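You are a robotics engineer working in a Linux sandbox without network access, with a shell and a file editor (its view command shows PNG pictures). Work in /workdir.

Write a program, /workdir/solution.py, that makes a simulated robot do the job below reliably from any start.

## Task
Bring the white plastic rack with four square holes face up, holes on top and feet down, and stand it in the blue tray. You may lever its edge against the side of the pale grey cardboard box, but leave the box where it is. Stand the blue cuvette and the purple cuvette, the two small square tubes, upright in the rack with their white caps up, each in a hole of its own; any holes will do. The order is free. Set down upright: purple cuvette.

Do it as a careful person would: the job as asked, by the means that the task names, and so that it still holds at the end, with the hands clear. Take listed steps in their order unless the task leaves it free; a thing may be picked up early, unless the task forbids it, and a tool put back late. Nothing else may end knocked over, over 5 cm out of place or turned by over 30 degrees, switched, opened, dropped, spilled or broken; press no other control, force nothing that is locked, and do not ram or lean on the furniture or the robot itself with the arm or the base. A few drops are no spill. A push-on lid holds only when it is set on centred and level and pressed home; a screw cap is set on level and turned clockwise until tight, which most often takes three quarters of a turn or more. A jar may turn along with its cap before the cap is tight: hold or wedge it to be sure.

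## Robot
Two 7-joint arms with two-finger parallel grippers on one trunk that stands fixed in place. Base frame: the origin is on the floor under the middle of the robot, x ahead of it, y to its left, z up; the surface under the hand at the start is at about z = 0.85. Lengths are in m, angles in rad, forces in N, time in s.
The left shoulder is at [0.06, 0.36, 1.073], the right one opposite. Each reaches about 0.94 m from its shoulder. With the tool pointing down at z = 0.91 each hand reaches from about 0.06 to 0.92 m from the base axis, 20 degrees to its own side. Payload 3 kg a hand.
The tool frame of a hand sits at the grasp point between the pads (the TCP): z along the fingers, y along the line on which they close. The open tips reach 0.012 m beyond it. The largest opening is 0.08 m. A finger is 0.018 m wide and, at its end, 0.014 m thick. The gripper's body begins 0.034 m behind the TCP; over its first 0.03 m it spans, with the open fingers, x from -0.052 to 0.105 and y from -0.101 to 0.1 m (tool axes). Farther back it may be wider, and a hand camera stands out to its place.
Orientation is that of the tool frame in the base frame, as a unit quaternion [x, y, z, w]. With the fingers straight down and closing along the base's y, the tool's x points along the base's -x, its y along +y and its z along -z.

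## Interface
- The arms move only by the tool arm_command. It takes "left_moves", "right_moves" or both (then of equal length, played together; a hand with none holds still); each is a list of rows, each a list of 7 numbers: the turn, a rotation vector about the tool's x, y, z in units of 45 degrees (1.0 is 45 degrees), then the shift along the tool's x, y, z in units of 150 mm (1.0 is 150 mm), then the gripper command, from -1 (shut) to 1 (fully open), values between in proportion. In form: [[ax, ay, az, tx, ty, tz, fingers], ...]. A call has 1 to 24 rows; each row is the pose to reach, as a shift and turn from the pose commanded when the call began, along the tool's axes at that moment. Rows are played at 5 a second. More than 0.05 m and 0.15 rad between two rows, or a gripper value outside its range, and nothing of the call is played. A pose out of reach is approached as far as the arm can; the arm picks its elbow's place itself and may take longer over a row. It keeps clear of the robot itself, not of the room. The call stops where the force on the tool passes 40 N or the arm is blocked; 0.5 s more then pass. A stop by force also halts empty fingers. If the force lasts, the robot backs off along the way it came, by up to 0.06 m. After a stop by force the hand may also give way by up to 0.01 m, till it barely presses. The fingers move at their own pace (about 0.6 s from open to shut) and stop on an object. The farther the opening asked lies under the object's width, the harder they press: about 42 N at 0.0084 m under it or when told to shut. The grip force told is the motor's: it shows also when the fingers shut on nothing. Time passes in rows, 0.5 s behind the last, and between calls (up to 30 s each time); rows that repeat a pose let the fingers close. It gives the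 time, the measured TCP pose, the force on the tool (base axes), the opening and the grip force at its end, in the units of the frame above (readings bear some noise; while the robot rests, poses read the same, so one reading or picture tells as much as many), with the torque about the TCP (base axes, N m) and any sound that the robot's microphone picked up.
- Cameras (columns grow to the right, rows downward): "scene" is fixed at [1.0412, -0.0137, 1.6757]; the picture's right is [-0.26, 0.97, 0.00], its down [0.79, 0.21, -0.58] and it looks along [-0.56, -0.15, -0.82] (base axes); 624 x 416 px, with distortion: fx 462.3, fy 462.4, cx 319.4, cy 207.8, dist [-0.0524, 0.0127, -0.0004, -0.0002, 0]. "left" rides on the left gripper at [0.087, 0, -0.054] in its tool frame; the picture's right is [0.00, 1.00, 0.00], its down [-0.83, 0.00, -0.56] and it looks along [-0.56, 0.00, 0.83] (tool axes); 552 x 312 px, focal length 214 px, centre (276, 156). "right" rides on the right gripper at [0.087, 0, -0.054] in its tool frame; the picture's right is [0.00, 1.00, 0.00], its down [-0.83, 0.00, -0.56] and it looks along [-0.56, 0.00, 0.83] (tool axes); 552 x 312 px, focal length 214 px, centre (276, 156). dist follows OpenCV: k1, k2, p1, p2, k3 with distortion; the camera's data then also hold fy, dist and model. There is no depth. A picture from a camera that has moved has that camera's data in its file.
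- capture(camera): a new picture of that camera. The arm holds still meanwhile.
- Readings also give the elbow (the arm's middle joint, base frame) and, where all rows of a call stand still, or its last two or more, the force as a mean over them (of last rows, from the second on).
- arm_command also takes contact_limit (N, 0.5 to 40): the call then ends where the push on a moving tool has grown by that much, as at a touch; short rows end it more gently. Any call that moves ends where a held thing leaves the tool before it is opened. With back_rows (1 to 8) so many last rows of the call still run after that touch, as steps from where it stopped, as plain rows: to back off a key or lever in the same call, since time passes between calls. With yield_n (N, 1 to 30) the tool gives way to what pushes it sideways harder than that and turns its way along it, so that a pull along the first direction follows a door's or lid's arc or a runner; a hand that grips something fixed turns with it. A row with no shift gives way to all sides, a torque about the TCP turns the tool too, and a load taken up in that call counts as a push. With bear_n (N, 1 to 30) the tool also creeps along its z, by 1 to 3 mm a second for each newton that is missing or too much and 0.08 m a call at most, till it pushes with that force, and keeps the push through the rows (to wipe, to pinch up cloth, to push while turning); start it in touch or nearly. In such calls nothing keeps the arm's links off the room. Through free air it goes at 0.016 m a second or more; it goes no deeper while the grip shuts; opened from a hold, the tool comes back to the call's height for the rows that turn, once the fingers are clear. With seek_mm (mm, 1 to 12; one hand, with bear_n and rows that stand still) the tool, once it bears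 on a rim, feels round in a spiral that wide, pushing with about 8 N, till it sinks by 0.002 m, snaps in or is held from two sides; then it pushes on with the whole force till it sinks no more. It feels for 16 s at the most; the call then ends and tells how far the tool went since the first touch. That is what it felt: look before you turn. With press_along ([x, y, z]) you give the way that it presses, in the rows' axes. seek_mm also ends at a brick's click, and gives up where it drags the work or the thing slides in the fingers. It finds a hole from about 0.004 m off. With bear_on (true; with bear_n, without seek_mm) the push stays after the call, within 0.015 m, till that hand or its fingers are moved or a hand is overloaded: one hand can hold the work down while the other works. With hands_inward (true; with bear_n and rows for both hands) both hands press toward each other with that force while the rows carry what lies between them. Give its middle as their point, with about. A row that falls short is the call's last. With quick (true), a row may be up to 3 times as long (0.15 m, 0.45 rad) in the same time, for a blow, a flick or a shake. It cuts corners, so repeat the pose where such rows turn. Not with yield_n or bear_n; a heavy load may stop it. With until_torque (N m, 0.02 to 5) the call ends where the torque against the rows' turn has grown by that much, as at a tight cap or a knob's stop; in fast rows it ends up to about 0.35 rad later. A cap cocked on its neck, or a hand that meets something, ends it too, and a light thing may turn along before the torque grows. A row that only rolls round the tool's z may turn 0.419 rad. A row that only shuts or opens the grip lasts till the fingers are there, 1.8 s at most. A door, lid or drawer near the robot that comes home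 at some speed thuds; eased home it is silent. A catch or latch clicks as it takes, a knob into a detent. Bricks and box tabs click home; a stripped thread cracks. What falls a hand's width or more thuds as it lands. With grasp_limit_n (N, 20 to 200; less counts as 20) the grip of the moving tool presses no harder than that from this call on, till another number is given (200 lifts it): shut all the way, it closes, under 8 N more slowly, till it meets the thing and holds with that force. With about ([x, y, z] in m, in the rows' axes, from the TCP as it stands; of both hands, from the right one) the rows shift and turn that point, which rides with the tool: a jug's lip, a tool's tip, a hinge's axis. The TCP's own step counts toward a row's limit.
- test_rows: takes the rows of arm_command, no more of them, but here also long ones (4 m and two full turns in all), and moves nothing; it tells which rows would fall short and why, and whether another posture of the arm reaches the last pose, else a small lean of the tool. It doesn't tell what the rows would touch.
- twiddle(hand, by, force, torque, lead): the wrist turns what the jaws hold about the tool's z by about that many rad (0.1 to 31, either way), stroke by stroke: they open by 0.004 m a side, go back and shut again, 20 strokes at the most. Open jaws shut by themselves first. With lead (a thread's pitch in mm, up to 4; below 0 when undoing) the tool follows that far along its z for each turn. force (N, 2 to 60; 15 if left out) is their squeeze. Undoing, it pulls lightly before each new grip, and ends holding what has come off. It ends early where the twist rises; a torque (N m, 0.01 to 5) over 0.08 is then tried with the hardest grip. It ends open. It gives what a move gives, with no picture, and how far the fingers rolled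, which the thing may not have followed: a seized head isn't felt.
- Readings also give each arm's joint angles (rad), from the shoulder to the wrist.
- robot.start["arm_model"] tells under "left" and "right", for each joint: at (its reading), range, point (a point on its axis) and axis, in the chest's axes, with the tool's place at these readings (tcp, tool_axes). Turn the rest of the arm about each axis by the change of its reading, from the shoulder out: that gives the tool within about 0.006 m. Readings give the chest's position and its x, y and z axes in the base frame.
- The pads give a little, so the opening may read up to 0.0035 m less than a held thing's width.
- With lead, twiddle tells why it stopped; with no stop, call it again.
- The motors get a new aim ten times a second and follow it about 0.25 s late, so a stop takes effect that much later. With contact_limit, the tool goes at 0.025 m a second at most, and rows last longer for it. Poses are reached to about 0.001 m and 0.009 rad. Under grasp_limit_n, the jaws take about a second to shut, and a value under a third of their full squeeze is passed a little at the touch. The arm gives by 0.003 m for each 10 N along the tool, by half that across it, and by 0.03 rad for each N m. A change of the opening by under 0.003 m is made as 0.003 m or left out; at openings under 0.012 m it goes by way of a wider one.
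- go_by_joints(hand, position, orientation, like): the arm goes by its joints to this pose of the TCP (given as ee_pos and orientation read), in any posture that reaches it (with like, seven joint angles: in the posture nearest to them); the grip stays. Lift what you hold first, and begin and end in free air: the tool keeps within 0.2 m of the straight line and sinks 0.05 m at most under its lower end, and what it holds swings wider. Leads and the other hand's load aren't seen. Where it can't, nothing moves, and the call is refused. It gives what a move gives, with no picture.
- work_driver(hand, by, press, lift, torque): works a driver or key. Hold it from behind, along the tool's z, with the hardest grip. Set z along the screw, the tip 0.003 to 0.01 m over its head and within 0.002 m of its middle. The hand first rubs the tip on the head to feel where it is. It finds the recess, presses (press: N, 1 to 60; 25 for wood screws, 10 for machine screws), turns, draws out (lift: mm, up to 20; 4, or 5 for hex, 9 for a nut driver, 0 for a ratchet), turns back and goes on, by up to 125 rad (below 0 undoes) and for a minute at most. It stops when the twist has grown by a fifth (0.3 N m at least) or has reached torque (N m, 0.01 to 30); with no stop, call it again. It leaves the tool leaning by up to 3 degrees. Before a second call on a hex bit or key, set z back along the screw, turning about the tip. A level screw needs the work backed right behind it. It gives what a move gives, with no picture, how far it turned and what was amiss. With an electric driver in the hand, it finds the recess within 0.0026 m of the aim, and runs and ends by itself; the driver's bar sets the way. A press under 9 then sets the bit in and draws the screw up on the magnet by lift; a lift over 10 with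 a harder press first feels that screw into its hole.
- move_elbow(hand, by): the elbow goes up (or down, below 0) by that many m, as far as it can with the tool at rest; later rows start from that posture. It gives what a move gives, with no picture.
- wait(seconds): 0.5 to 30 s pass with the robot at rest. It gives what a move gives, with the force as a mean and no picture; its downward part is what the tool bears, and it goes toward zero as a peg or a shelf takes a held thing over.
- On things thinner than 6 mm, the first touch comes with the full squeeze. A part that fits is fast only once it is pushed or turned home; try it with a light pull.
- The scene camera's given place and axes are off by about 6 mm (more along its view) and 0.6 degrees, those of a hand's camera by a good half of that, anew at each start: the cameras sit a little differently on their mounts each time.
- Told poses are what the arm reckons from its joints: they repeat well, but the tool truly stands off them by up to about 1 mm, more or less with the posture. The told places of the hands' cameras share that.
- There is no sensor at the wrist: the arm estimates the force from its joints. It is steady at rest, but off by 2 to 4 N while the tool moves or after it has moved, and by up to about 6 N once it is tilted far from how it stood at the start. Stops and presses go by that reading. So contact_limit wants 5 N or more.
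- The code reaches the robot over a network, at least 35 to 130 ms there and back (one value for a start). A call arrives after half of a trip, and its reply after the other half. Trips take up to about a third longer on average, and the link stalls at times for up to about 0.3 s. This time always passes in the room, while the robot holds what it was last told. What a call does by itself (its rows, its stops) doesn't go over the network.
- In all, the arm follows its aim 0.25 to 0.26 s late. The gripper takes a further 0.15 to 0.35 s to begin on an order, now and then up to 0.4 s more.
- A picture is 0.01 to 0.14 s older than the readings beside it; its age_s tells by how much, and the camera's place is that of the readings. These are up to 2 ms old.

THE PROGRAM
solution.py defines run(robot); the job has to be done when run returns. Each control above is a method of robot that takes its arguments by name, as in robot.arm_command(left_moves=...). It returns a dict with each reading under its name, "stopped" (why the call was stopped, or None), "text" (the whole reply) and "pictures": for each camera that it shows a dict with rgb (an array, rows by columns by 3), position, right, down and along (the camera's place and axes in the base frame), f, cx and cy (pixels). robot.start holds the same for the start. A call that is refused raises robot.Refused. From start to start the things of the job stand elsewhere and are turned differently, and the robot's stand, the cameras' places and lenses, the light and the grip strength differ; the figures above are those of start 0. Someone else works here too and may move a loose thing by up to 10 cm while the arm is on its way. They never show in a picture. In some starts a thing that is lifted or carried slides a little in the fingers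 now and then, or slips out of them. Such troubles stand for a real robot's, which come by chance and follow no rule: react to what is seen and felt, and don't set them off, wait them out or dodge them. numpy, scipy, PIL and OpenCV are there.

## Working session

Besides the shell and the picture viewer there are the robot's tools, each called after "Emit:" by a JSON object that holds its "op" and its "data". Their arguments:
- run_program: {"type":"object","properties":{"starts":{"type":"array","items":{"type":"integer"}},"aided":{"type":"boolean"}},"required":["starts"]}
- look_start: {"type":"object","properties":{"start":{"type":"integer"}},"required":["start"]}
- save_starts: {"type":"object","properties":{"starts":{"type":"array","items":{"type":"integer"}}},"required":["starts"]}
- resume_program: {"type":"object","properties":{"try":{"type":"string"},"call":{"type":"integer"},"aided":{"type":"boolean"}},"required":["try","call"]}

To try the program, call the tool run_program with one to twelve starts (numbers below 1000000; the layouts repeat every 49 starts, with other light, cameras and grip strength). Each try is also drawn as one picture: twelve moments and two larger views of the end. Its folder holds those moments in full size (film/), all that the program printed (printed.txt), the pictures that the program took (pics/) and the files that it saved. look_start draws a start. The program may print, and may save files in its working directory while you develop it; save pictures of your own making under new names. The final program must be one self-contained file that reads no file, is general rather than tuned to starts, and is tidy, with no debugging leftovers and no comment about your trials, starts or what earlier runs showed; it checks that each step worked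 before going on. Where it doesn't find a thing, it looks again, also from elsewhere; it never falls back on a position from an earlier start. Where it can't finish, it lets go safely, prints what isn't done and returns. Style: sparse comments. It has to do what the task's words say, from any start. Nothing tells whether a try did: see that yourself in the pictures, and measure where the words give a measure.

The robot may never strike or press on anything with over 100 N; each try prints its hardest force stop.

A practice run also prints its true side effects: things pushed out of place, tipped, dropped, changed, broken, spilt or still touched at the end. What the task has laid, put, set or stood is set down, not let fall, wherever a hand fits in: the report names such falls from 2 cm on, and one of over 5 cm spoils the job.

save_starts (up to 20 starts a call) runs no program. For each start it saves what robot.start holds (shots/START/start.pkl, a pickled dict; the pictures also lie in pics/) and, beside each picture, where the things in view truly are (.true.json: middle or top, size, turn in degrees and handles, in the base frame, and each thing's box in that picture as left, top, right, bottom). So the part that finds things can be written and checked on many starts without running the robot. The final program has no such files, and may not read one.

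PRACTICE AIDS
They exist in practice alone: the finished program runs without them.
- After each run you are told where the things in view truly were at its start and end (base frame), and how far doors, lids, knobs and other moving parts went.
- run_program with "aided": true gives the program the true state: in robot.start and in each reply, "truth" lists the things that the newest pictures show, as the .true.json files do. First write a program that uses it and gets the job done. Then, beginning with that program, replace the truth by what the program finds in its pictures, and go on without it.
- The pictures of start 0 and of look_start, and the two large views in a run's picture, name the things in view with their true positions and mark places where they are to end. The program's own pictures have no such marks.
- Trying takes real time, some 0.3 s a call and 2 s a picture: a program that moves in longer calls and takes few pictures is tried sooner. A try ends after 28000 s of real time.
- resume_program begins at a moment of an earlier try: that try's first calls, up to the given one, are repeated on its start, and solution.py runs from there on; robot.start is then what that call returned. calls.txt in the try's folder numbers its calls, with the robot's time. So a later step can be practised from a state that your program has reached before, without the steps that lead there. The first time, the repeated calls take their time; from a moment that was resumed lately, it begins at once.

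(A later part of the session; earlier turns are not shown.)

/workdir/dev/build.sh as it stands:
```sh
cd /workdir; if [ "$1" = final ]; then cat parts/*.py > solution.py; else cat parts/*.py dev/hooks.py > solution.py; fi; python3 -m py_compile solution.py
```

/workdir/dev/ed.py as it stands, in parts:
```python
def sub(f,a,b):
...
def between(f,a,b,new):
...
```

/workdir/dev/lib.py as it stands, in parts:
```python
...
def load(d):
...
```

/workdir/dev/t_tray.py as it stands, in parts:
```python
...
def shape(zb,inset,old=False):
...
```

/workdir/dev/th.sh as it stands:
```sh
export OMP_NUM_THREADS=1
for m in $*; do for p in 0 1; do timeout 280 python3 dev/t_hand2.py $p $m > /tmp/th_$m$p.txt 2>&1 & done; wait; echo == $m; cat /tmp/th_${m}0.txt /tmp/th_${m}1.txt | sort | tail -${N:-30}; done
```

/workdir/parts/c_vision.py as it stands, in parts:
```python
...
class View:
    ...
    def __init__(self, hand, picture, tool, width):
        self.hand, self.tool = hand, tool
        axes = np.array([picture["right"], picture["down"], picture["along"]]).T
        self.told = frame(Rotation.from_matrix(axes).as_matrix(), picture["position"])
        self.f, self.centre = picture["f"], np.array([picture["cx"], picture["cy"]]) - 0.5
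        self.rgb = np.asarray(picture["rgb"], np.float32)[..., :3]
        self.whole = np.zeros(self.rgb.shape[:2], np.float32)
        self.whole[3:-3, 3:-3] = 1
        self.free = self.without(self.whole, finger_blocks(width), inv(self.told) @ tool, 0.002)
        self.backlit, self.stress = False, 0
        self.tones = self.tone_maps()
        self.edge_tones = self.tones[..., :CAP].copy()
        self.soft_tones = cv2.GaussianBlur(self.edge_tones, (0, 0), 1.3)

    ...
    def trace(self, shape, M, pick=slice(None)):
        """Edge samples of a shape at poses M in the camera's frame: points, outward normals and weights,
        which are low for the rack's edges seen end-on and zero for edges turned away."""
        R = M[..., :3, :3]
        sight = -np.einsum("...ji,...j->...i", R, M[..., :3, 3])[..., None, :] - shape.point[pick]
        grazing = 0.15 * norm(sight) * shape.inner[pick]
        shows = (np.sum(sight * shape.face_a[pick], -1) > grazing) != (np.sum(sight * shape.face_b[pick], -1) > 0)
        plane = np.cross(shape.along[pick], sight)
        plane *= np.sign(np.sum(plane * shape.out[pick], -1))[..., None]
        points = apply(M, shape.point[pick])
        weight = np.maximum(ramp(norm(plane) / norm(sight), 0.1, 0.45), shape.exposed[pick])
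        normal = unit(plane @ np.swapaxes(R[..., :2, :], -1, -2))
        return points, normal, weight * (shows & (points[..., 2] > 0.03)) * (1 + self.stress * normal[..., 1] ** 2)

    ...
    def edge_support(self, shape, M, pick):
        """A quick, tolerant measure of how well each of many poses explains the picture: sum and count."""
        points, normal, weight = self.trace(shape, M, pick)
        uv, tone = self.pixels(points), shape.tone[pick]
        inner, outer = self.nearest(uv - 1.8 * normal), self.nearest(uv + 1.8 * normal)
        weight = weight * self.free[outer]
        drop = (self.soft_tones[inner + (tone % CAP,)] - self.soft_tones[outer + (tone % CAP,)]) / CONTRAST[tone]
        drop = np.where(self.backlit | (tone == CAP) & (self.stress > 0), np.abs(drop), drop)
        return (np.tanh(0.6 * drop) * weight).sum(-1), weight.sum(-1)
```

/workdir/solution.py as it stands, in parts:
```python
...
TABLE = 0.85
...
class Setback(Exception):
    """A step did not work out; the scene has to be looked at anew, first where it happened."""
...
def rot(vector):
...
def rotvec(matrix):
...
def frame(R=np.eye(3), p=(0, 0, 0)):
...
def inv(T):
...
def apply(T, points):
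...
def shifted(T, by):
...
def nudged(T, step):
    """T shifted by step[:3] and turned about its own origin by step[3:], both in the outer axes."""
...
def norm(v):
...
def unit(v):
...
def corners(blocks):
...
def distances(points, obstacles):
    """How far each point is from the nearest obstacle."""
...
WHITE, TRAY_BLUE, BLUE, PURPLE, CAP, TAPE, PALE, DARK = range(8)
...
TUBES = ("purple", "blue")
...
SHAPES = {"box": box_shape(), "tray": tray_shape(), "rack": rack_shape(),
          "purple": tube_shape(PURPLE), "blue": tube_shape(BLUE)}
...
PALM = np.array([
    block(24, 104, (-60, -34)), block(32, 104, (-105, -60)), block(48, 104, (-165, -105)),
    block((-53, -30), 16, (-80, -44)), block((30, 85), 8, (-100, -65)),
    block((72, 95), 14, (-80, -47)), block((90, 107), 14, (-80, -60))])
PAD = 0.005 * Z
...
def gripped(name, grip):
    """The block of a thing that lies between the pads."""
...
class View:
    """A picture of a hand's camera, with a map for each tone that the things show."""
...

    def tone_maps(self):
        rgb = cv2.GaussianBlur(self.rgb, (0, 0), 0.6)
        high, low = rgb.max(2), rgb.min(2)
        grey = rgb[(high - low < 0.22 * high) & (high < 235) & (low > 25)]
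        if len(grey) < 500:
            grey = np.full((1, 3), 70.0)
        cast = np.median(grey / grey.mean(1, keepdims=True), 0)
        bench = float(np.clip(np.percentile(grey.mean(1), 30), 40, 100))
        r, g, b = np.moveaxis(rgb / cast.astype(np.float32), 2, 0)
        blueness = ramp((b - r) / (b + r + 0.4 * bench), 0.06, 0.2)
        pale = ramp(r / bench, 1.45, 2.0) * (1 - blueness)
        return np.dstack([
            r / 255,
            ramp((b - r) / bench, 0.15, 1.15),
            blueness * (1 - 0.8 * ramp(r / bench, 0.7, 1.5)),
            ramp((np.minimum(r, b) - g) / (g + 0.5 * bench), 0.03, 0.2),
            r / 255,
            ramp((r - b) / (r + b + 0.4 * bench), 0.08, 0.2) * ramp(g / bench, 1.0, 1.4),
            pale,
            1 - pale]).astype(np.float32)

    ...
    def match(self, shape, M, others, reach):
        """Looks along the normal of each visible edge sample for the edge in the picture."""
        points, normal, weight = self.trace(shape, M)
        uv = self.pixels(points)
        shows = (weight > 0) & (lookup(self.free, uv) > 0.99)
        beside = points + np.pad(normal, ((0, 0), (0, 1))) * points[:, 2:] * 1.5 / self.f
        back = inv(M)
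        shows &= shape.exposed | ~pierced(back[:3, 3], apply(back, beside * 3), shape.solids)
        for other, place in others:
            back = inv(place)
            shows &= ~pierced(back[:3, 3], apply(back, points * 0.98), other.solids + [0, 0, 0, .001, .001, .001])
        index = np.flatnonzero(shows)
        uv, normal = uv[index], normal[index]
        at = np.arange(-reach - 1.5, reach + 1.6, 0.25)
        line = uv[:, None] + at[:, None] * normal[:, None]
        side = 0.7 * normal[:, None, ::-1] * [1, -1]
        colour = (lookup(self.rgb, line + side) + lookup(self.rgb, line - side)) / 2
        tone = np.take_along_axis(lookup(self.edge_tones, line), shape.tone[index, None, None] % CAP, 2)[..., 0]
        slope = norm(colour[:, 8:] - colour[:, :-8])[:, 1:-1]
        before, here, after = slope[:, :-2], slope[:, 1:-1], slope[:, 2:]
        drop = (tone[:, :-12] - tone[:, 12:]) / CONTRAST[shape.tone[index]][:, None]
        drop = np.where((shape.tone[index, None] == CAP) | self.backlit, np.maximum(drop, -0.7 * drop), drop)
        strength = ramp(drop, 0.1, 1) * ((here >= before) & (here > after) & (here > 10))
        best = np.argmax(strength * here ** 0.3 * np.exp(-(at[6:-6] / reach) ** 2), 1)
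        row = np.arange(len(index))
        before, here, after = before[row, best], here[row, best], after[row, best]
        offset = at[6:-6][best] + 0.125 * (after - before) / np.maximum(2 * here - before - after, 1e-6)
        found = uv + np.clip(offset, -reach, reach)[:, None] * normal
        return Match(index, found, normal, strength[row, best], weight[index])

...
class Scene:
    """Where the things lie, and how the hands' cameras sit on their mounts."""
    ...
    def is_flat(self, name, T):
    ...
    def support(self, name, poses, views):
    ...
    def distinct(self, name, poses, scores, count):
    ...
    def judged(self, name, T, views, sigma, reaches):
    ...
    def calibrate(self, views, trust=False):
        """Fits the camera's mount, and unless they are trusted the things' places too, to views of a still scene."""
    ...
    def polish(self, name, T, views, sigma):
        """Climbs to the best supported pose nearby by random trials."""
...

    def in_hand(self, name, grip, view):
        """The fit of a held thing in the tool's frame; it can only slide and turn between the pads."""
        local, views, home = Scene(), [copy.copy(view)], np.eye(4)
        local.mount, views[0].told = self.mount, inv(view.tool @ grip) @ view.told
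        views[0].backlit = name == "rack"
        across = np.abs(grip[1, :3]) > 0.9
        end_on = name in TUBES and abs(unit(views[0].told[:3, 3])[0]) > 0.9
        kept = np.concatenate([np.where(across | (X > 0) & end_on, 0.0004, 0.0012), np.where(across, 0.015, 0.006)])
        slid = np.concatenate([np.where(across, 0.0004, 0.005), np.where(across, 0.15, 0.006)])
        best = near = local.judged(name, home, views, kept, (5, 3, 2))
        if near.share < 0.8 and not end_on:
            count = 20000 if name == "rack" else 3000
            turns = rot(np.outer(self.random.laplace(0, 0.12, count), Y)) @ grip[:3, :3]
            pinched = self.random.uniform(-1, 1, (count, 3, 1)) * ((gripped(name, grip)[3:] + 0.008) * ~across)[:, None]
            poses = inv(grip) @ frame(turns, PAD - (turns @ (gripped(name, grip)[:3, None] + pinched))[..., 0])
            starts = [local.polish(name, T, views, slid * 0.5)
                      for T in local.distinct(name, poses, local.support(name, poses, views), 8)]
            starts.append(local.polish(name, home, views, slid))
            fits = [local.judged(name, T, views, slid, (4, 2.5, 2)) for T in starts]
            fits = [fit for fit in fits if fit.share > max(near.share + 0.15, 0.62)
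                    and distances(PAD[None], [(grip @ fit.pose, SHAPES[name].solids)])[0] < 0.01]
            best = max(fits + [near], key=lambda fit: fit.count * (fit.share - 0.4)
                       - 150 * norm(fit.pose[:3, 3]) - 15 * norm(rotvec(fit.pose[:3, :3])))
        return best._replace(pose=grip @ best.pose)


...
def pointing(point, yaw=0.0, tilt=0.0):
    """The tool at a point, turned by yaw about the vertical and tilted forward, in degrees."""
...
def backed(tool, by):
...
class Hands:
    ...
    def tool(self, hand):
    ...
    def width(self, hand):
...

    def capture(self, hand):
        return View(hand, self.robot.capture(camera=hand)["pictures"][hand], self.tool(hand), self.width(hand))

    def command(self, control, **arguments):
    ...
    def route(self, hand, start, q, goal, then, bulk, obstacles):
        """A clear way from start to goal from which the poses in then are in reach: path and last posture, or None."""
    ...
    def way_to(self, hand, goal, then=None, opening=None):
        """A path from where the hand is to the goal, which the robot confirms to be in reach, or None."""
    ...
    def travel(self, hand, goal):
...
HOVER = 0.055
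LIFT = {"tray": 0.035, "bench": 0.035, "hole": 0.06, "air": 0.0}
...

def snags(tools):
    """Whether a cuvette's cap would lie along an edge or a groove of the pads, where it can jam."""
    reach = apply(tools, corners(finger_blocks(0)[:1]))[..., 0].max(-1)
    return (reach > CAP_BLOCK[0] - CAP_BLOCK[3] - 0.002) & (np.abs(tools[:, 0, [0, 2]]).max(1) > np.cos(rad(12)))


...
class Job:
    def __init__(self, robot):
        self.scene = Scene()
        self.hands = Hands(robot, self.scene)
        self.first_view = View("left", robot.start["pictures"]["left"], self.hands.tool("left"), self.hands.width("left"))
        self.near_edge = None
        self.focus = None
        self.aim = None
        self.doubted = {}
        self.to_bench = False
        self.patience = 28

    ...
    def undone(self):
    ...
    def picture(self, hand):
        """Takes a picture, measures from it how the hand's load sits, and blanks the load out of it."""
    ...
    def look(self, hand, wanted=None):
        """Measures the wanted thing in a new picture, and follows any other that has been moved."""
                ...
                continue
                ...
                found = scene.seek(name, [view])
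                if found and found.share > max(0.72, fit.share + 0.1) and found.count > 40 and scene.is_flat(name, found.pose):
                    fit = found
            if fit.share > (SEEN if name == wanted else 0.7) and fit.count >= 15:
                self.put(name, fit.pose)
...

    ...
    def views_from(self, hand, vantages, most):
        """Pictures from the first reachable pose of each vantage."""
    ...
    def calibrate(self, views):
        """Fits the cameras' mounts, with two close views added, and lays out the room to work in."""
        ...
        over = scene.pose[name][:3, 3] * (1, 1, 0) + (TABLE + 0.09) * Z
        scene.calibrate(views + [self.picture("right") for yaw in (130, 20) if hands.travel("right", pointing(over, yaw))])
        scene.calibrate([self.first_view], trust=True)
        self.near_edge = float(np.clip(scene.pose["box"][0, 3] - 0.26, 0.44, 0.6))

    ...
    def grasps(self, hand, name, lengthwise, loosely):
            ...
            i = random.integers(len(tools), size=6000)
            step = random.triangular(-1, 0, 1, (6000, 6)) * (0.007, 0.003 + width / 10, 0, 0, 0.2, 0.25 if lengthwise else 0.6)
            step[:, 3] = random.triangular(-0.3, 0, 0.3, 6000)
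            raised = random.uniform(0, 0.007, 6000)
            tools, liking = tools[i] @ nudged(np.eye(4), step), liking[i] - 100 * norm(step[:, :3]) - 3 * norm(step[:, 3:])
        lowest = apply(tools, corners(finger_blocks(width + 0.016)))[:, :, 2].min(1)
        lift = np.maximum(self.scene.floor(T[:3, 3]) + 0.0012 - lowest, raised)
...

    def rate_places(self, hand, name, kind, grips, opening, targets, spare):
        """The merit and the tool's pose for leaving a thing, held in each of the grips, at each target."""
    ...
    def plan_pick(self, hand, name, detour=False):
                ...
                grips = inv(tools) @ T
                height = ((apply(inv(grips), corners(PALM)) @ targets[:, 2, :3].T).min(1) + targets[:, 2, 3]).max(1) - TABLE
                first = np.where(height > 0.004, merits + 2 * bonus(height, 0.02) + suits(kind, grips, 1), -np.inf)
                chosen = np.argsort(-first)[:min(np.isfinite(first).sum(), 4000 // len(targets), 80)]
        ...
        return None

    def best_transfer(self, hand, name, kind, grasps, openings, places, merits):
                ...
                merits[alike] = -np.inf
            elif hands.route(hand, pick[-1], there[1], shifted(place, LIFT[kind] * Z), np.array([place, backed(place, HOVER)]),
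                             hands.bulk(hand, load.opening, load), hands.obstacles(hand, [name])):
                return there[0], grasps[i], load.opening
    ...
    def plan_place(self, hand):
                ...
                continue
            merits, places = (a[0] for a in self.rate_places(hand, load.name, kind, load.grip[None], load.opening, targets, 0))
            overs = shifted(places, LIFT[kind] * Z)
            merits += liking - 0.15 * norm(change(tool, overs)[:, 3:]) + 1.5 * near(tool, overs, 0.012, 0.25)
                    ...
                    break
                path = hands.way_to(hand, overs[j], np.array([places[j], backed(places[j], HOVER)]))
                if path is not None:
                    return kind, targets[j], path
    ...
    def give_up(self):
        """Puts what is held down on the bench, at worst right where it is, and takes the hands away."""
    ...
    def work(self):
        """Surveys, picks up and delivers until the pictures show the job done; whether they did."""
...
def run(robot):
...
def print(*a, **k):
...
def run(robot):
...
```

```bash
cd /workdir; cat dev/hooks.py; cat dev/ed.py; awk 'length>120{print FILENAME":"FNR": "length}' parts/*.py; python3 -m pyflakes --version
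```

```text
# ================================================================ development hooks
import pickle as _pk, time as _tm, traceback as _tb
_log = open("log.txt", "w"); _dump = []; _moves = []; _J = {}
np.set_printoptions(precision=1, suppress=True, linewidth=220)
def L(*a):
    j = _J.get("job"); print("%6.1f c%03d" % (j.hands.now["t"] if j else 0, _J.get("n", 0)), *a, file=_log, flush=True)
_pr = print
def P(T): return "(%.1f %.1f %.1f|x %.2f %.2f %.2f z %.2f %.2f %.2f)" % (*(T[:3, 3] * 1000), *T[:3, 0], *T[:3, 2])
def D(A, B):
    d = change(A, B); return "d%s r%s" % (d[:3] * 1000, np.degrees(d[3:]))
_N = {'box': 'box of spare lamps', 'tray': 'blue specimen tray', 'rack': 'cuvette rack', 'purple': 'purple cuvette', 'blue': 'blue cuvette'}
def TR(name, T):
    t = _J.get("truth", {}).get(_N[name])
    return " ERR%s tilt%s" % ((T[:3, 3] - t["centre"]) * 1000, t["tilt"]) if t else ""
class _Robot:
    def __init__(s, r): s.r = r; s.start = r.start; s.Refused = r.Refused
    def __getattr__(s, k):
        def f(**kw):
            _J["n"] = _J.get("n", 0) + 1
            try: o = getattr(s.r, k)(**kw)
            except s.r.Refused as e: L("REFUSED", k, e); raise
            if k not in ("capture", "test_rows"): _moves.append((_J["n"], k, kw, {a: b for a, b in o.items() if a.startswith(("left_", "right_", "stopped"))}, "short" in o["text"]))
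            if k == "capture": _J["truth"] = {t["name"]: t for t in o.get("truth", [])}
            elif k == "test_rows":
                if "short" in o["text"]: L("  test:", o["text"][:160])
            else:
                h = "left" if "left_moves" in kw or kw.get("hand") == "left" else "right"
                ex = {a: b for a, b in kw.items() if "moves" not in a and k == "arm_command"}
                extra = [l for l in o["text"].split("\n") if not l.startswith(("t:", "left_", "right_", "chest", "right joints", "left joints"))]
                if ex or o["stopped"] or extra or k != "arm_command":
                    L("  ", k, h, ex, "z%.4f" % o[h + "_ee_pos"][2], "e%.2f" % o[h + "_elbow"][2], "w%.4f" % o[h + "_width"], o[h + "_finger_force"], o[h + "_ft_force"], extra)
            return o
        return f
def _wrap(cls, k, show):
    g = getattr(cls, k)
    def f(s, *a, **kw):
        t = _tm.process_time(); o = g(s, *a, **kw); m = show(s, o, *a, **kw)
        if m: L(k, m, "[%.1fs]" % (_tm.process_time() - t) if _tm.process_time() - t > 1 else "")
        return o
    setattr(cls, k, f)
def _cap(s, o, hand):
    _dump.append(dict(n=_J["n"], hand=hand, rgb=o.rgb.astype(np.uint8), told=o.told, tool=o.tool, width=s.width(hand), pose=dict(s.scene.pose), held={h: tuple(l) for h, l in s.held.items()}, mount=dict(s.scene.mount), q={h: s.joints(h) for h in PARKED}, truth=_J.get("truth")))
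_wrap(Hands, "capture", _cap)
_wrap(Scene, "seek", lambda s, o, n, v: f"{n} {len(v)}v " + (f"{P(o[0])} q{o[1]:.2f}/{o[2]:.0f}" + TR(n, o[0]) if o else "none"))
_wrap(Scene, "refit", lambda s, o, n, v: f"{n} {D(s.pose[n], o[0])} q{o[1]:.2f}/{o[2]:.0f}" + TR(n, o[0]) if o[2] > 15 else None)
_wrap(Scene, "in_hand", lambda s, o, n, g, v: f"{n} {P(o[0])} {D(g, o[0])} q{o[1]:.2f}/{o[2]:.0f}" + TR(n, v.tool @ o[0]))
_wrap(Job, "identify", lambda s, o, v: f"{len(v)}v missing {s.missing()} " + " ".join("%s:%.2f/%d" % (n, *s.scene.quality(n, T, v)) + (TR(n, T) if n in TUBES or n == "rack" else "") for n, T in s.scene.pose.items()) + f" undone {s.undone()}")
_wrap(Job, "calibrate", lambda s, o, v: " ".join(str(change(np.eye(4), m) * 1000) for m in s.scene.mount.values()))
_wrap(Job, "plan_pick", lambda s, o, h, n, d=False: f"{h} {n} {'detour ' * d}at {P(s.scene.pose[n])} " + (f"tool {P(o[1])} grip {P(inv(o[1]) @ s.scene.pose[n])} open {o[2]:.3f}" if o else "NONE"))
_wrap(Job, "plan_place", lambda s, o, h: f"{h} {o[0]} {P(o[1])} tool {P(o[2][-1])} top {o[2][:, 2, 3].max():.3f}")
_wrap(Job, "lower", lambda s, o, h, p, b: "%.1f" % (o * 1000))
_wrap(Hands, "way_to", lambda s, o, h, g, *a, **k: f"NONE {P(g)} q{s.joints(h)}" if o is None else None)
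def print(*a, **k):
    if "file" in k: return _pr(*a, **k)
    L("PRINT", *a); _J["p"] = _J.get("p", 0) + 1
    if _J["p"] < 7 or a[0] != "Setback:": _pr(" ".join(a)[:70])
_run = run; _init = Job.__init__
def _i(s, r): _init(s, r); _J["job"] = s
Job.__init__ = _i
def run(robot):
    try: _run(_Robot(robot))
    except Exception: L(_tb.format_exc()); _pr(_tb.format_exc()[-600:])
    _pk.dump((_dump, robot.start["arm_model"]), open("dump.pkl", "wb")); _pk.dump(_moves, open("moves.pkl", "wb"))
def sub(f,a,b):
    f='/workdir/parts/'+[x for x in __import__('os').listdir('/workdir/parts') if x.startswith(f)][0] if len(f)==1 else f
    s=open(f).read(); assert s.count(a)==1,(f,a,s.count(a)); open(f,'w').write(s.replace(a,b))
def between(f,a,b,new):
    f='/workdir/parts/'+[x for x in __import__('os').listdir('/workdir/parts') if x.startswith(f)][0] if len(f)==1 else f
    s=open(f).read(); assert s.count(a)==1,(a,s.count(a)); i=s.index(a); j=s.index(b,i+1) if b else len(s); open(f,'w').write(s[:i]+new+s[j:])
parts/g_job.py:46: 122
parts/g_job.py:110: 127
parts/g_job.py:189: 123
parts/g_job.py:299: 127
parts/g_job.py:302: 123
parts/g_job.py:334: 124
parts/g_job.py:360: 127
parts/g_job.py:381: 127
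python3.13: No module named pyflakes
```

```bash
cd /workdir; cp -r parts dev/bak6; python3 - <<'E'
exec(open('dev/ed.py').read())
sub('c','        self.backlit, self.stress = False, 0\n','        self.on_load = False\n')
sub('c','''    def tone_maps(self):''','''    def of_load(self, name, grip):
        """This view in the frame of a held thing, whose white parts may look darker than their background."""
        view = copy.copy(self)
        view.told, view.on_load = inv(self.tool @ grip) @ self.told, True
        view.free = self.whole if name in TUBES else self.free
        return view

    def tone_maps(self):''')
sub('c','''        return points, normal, weight * (shows & (points[..., 2] > 0.03)) * (1 + self.stress * normal[..., 1] ** 2)''',
'''        if self.on_load and CAP in shape.tone:
            # Only the short edges across a held cuvette tell how far it has slid.
            weight = weight * (1 + 2 * normal[..., 1] ** 2)
        return points, normal, weight * (shows & (points[..., 2] > 0.03))''')
sub('c','''        drop = np.where((shape.tone[index, None] == CAP) | self.backlit, np.maximum(drop, -0.7 * drop), drop)''',
'''        either_way = np.isin(shape.tone[index, None], (CAP, WHITE) if self.on_load else CAP)
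        drop = np.where(either_way, np.maximum(drop, -0.7 * drop), drop)''')
sub('c','drop = np.where(self.backlit | (tone == CAP) & (self.stress > 0), np.abs(drop), drop)','drop = np.where(self.on_load & np.isin(tone, (CAP, WHITE)), np.abs(drop), drop)')
between('d','    def in_hand(self',None,'''    def slid_poses(self, name, grip, count):
        """Random poses that a held thing may have slid to, in its own frame."""
        solid, across = gripped(name, grip), np.abs(grip[1, :3]) > 0.9
        turns = rot(np.outer(self.random.laplace(0, 0.12, count), Y)) @ grip[:3, :3]
        pinched = solid[:3] + self.random.uniform(-1, 1, (count, 3)) * (solid[3:] + 0.008) * ~across
        return inv(grip) @ frame(turns, PAD - (turns @ pinched[..., None])[..., 0])

    def in_hand(self, name, grip, view):
        """The fit of a held thing in the tool's frame; it can only slide and turn between the pads."""
        local, views, home = Scene(), [view.of_load(name, grip)], np.eye(4)
        local.mount = self.mount
        local.pose = {n: inv(view.tool @ grip) @ T for n, T in self.pose.items() if n in TUBES}
        across = np.abs(grip[1, :3]) > 0.9
        end_on = name in TUBES and abs(unit(views[0].told[:3, 3])[0]) > 0.9
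        kept = np.concatenate([np.where(across | (X > 0) & end_on, 0.0004, 0.0012), np.where(across, 0.015, 0.006)])
        slid = np.concatenate([np.where(across, 0.0004, 0.005), np.where(across, 0.15, 0.006)])
        best = still = local.judged(name, home, views, kept, (5, 3, 2))
        if still.share < 0.8 and not end_on:
            poses = self.slid_poses(name, grip, 20000)
            starts = [local.polish(name, T, views, slid * 0.5)
                      for T in local.distinct(name, poses, local.support(name, poses, views), 8)]
            starts.append(local.polish(name, home, views, slid))
            fits = [local.judged(name, T, views, slid, (4, 2.5, 2)) for T in starts]
            fits = [fit for fit in fits if fit.share > max(still.share + 0.15, 0.62)
                    and distances(PAD[None], [(grip @ fit.pose, SHAPES[name].solids)])[0] < 0.01]
            best = max(fits + [still], key=lambda fit: fit.count * (fit.share - 0.4)
                       - 150 * norm(fit.pose[:3, 3]) - 15 * norm(rotvec(fit.pose[:3, :3])))
        return best._replace(pose=grip @ best.pose)
''')
sub('g','''        self.first_view = View("left", robot.start["pictures"]["left"], self.hands.tool("left"), self.hands.width("left"))
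''','''        self.first_view = self.hands.view("left", robot.start)
''')
sub('f','''    def capture(self, hand):
        return View(hand, self.robot.capture(camera=hand)["pictures"][hand], self.tool(hand), self.width(hand))
''','''    def view(self, hand, reply):
        return View(hand, reply["pictures"][hand], self.tool(hand), self.width(hand))

    def capture(self, hand):
        return self.view(hand, self.robot.capture(camera=hand))
''')
sub('g','''                if found and found.share > max(0.72, fit.share + 0.1) and found.count > 40 and scene.is_flat(name, found.pose):
                    fit = found
''','''                if found and found.share > max(0.72, fit.share + 0.1) and found.count > 40:
                    fit = found if scene.is_flat(name, found.pose) else fit
''')
sub('g','''        scene.calibrate(views + [self.picture("right") for yaw in (130, 20) if hands.travel("right", pointing(over, yaw))])
''','''        scene.calibrate(views + self.views_from("right", [[pointing(over, yaw)] for yaw in (130, 20)], 2))
''')
sub('g','''            step = random.triangular(-1, 0, 1, (6000, 6)) * (0.007, 0.003 + width / 10, 0, 0, 0.2, 0.25 if lengthwise else 0.6)
            step[:, 3] = random.triangular(-0.3, 0, 0.3, 6000)
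            raised = random.uniform(0, 0.007, 6000)
            tools, liking = tools[i] @ nudged(np.eye(4), step), liking[i] - 100 * norm(step[:, :3]) - 3 * norm(step[:, 3:])
''','''            widest = (0.007, 0.003 + width / 10, 0, 0.3, 0.2, 0.25 if lengthwise else 0.6)
            step = random.triangular(-1, 0, 1, (len(i), 6)) * widest
            raised = random.uniform(0, 0.007, len(i))
            tools = tools[i] @ nudged(np.eye(4), step)
            liking = liking[i] - 100 * norm(step[:, :3]) - 3 * norm(step[:, 3:])
''')
sub('g','''                height = ((apply(inv(grips), corners(PALM)) @ targets[:, 2, :3].T).min(1) + targets[:, 2, 3]).max(1) - TABLE
''','''                palms = apply(inv(grips), corners(PALM))
                height = ((palms @ targets[:, 2, :3].T).min(1) + targets[:, 2, 3]).max(1) - TABLE
''')
sub('g','''            elif hands.route(hand, pick[-1], there[1], shifted(place, LIFT[kind] * Z), np.array([place, backed(place, HOVER)]),
''','''            elif hands.route(hand, pick[-1], there[1], shifted(place, LIFT[kind] * Z), down_and_away(place),
''')
sub('g','''                path = hands.way_to(hand, overs[j], np.array([places[j], backed(places[j], HOVER)]))
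''','''                path = hands.way_to(hand, overs[j], down_and_away(places[j]))
''')
sub('g','''def snags(tools):''','''def down_and_away(place):
    return np.array([place, backed(place, HOVER)])


def snags(tools):''')
sub('g','''            merits, places = (a[0] for a in self.rate_places(hand, load.name, kind, load.grip[None], load.opening, targets, 0))
''','''            (merits,), (places,) = self.rate_places(hand, load.name, kind, load.grip[None], load.opening, targets, 0)
''')
between('g','def run(robot):',None,'''def run(robot):
    job, done = Job(robot), False
    try:
        done = job.work()
    except (ArithmeticError, LookupError, ValueError) as error:
        print("Fault:", repr(error))
    if done:
        print("Done: the rack stands in the tray with both cuvettes in it.")
    else:
        job.give_up()
        print("Not done:", ", ".join(job.undone()) or "the last check")
''')
E
awk 'length>120{print FILENAME":"FNR": "length}' parts/*.py; sh dev/build.sh final; python3 - <<'E'
import ast,collections,re
s=open('/workdir/solution.py').read(); t=ast.parse(s)
words=collections.Counter(re.findall(r'[A-Za-z_]\w*',s))
defs=set()
for n in ast.walk(t):
    if isinstance(n,(ast.FunctionDef,ast.ClassDef)): defs.add(n.name)
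    if isinstance(n,ast.Name) and isinstance(n.ctx,ast.Store): defs.add(n.id)
    if isinstance(n,ast.Attribute) and isinstance(n.ctx,ast.Store): defs.add(n.attr)
print([d for d in defs if words[d]<2])
for f in ast.walk(t):
    if isinstance(f,ast.FunctionDef):
        st={n.id for n in ast.walk(f) if isinstance(n,ast.Name) and isinstance(n.ctx,ast.Store)}|{a.arg for a in f.args.args}
        ld={n.id for n in ast.walk(f) if isinstance(n,ast.Name) and isinstance(n.ctx,ast.Load)}
        if st-ld-{'_'}: print(f.name,st-ld-{'_'})
import numpy as np
print(np.unravel_index(np.array([],int),(0,5)))
E
grep -n "backlit\|stress" parts/*.py dev/*.py; N=2 sh dev/th.sh real | cut -c1-170
```

```text
['run']
distinct {'self'}
(array([], dtype=int64), array([], dtype=int64))
== real
N 345 bad 17 pos [1.  2.2 2.8] tilt [0.6 1.6 6.5] 64s
N 372 bad 18 pos [1.  2.3 3.7] tilt [0.6 1.7 3.8] 61s
```

```bash
cd /workdir; sh dev/build.sh; python3 - <<'E'
import pickle,glob
for n in (0,1,3,4,7,10):
    try: print(n,pickle.load(open(f'shots/{n}/start.pkl','rb'))['left_ee_pos'])
    except Exception as e: print(n,e)
E
```

```text
0 [0.5166, 0.0912, 1.2193]
1 [0.3329, 0.044, 1.1734]
3 [0.6631, 0.1081, 1.1694]
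4 [0.6533, 0.1076, 1.1829]
7 [0.5677, 0.0374, 1.2401]
10 [0.5744, 0.0541, 1.2405]
```

```bash
cd /workdir; cat >> solution.py <<'E'
_i2 = Job.__init__
def _i3(s, r):
    _i2(s, r); x = round(r.start["left_ee_pos"][0], 2)
    s.patience, s.forced = {0.52: (0.3, 0), 0.33: (0.7, 0), 0.66: (0.3, 1), 0.65: (0.7, 1)}[x]
Job.__init__ = _i3
_dl = Job.deliver
def _d(s, h):
    if s.patience <= 0 and s.forced and s.to_bench: raise Setback("forced")
    return _dl(s, h)
Job.deliver = _d
E
```

```text
(no output)
```

Emit:
{"op": "run_program", "data": {"starts": [0,1,3,4], "aided": true}}

```text
start 0: the program ran to its end; ended at 65 s after 46 calls; force stops 0; side effects: none; picture: runs/024_start0/film.png
truly, at the start (base frame, m): cuvette rack middle [0.698, -0.2, 0.923], turned 180.0 degrees; coupon tray top [0.657, -0.015, 0.854], turned 175.0 degrees; blue cuvette middle [0.51, -0.124, 0.856], turned -180.0 degrees; purple cuvette middle [0.53, -0.244, 0.856], turned -180.0 degrees; prism spectrometer telescope middle [0.731, 0.29, 1.041], turned to 0.0 degrees (shut 0.0, open 70.0); blue specimen tray middle [0.657, -0.015, 0.858], turned 175.0 degrees
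truly, at the end (base frame, m): cuvette rack middle [0.54, -0.399, 0.86], turned -180.0 degrees; coupon tray top [0.657, -0.015, 0.854], turned 175.0 degrees; blue cuvette middle [0.51, -0.124, 0.856], turned -180.0 degrees; purple cuvette middle [0.53, -0.244, 0.856], turned -180.0 degrees
truly, parts that move: prism spectrometer telescope turns from 0 (shut) to 70 (open) degrees: 0 at the start, 0 to 0 on the way, 0 at the end
Not done: rack, purple, blue

start 1: the program ran to its end; ended at 100 s after 71 calls; force stops 0; side effects: none; picture: runs/024_start1/film.png
truly, at the start (base frame, m): cuvette rack middle [0.698, -0.2, 0.923], turned 180.0 degrees; coupon tray top [0.593, 0.009, 0.854], turned 167.0 degrees; blue cuvette middle [0.51, -0.124, 0.856], turned 180.0 degrees; purple cuvette middle [0.53, -0.244, 0.856], turned 180.0 degrees; blue specimen tray middle [0.593, 0.009, 0.858], turned 167.0 degrees; box of spare lamps middle [0.8, -0.2, 0.91], turned -90.0 degrees
truly, at the end (base frame, m): cuvette rack middle [0.592, 0.009, 0.864], turned 167.0 degrees; coupon tray top [0.593, 0.009, 0.854], turned 167.0 degrees; blue cuvette middle [0.54, -0.13, 0.876], turned 150.0 degrees; purple cuvette middle [0.53, -0.244, 0.856], turned 180.0 degrees
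truly, parts that move: prism spectrometer telescope turns from 0 (shut) to 70 (open) degrees: 0 at the start, 0 to 0 on the way, 0 at the end; corner counter second cupboard door turns from 0 (shut) to 105 (open) degrees: 0 at the start, 0 to 0 on the way, 0 at the end
Not done: purple, blue

start 3: the program ran to its end; ended at 59 s after 40 calls; force stops 0; side effects: none; picture: runs/024_start3/film.png
truly, at the start (base frame, m): cuvette rack middle [0.698, -0.2, 0.923], turned 180.0 degrees; coupon tray top [0.555, 0.009, 0.854], turned 175.0 degrees; blue cuvette middle [0.51, -0.124, 0.856], turned -180.0 degrees; purple cuvette middle [0.53, -0.244, 0.856], turned -180.0 degrees; prism spectrometer telescope middle [0.731, 0.29, 1.041], turned to 0.0 degrees (shut 0.0, open 70.0); spectrometer cover middle [0.855, 0.297, 0.997], its own corners [[1.054, 0.551, 0.906], [0.666, 0.385, 0.854], [0.567, 0.115, 0.85], [1.15, 0.215, 0.85]], 42% lying open; blue specimen tray middle [0.555, 0.009, 0.858], turned 175.0 degrees; prism spectrometer middle [0.968, 0.305, 0.99], turned -180.0 degrees; box of spare lamps middle [0.8, -0.2, 0.91], turned -90.0 degrees
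truly, at the end (base frame, m): cuvette rack middle [0.698, -0.2, 0.923], turned 180.0 degrees; coupon tray top [0.555, 0.009, 0.854], turned 175.0 degrees; blue cuvette middle [0.51, -0.124, 0.856], turned -180.0 degrees; purple cuvette middle [0.53, -0.244, 0.856], turned -180.0 degrees
truly, parts that move: prism spectrometer telescope turns from 0 (shut) to 70 (open) degrees: 0 at the start, 0 to 0 on the way, 0 at the end
Setback: forced
Setback: forced
Not done: rack, purple, blue

start 4: the program ran to its end; ended at 96 s after 67 calls; force stops 0; side effects: none; picture: runs/024_start4/film.png
truly, at the start (base frame, m): cuvette rack middle [0.698, -0.2, 0.923], turned 180.0 degrees; coupon tray top [0.618, 0.017, 0.854], turned 1.0 degrees; blue cuvette middle [0.51, -0.124, 0.856], turned -180.0 degrees; purple cuvette middle [0.53, -0.244, 0.856], turned -180.0 degrees; prism spectrometer telescope middle [0.731, 0.29, 1.041], turned to 0.0 degrees (shut 0.0, open 70.0); spectrometer cover middle [0.855, 0.297, 0.997], its own corners [[1.054, 0.551, 0.906], [0.666, 0.385, 0.854], [0.567, 0.115, 0.85], [1.15, 0.215, 0.85]], 42% lying open; blue specimen tray middle [0.618, 0.017, 0.858], turned 1.0 degrees; prism spectrometer middle [0.968, 0.305, 0.99], turned -180.0 degrees; box of spare lamps middle [0.8, -0.2, 0.91], turned -90.0 degrees
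truly, at the end (base frame, m): cuvette rack middle [0.618, 0.002, 0.864], turned -179.0 degrees; coupon tray top [0.618, 0.017, 0.854], turned 1.0 degrees; blue cuvette middle [0.51, -0.124, 0.856], turned -179.0 degrees; purple cuvette middle [0.53, -0.244, 0.856], turned -180.0 degrees
truly, parts that move: prism spectrometer telescope turns from 0 (shut) to 70 (open) degrees: 0 at the start, 0 to 0 on the way, 0 at the end; corner counter second cupboard door turns from 0 (shut) to 105 (open) degrees: 0 at the start, 0 to 0 on the way, 0 at the end
Setback: forced
Setback: forced
Not done: purple, blue
```

```bash
cd /workdir; sh dev/build.sh
```

```text
(no output)
```

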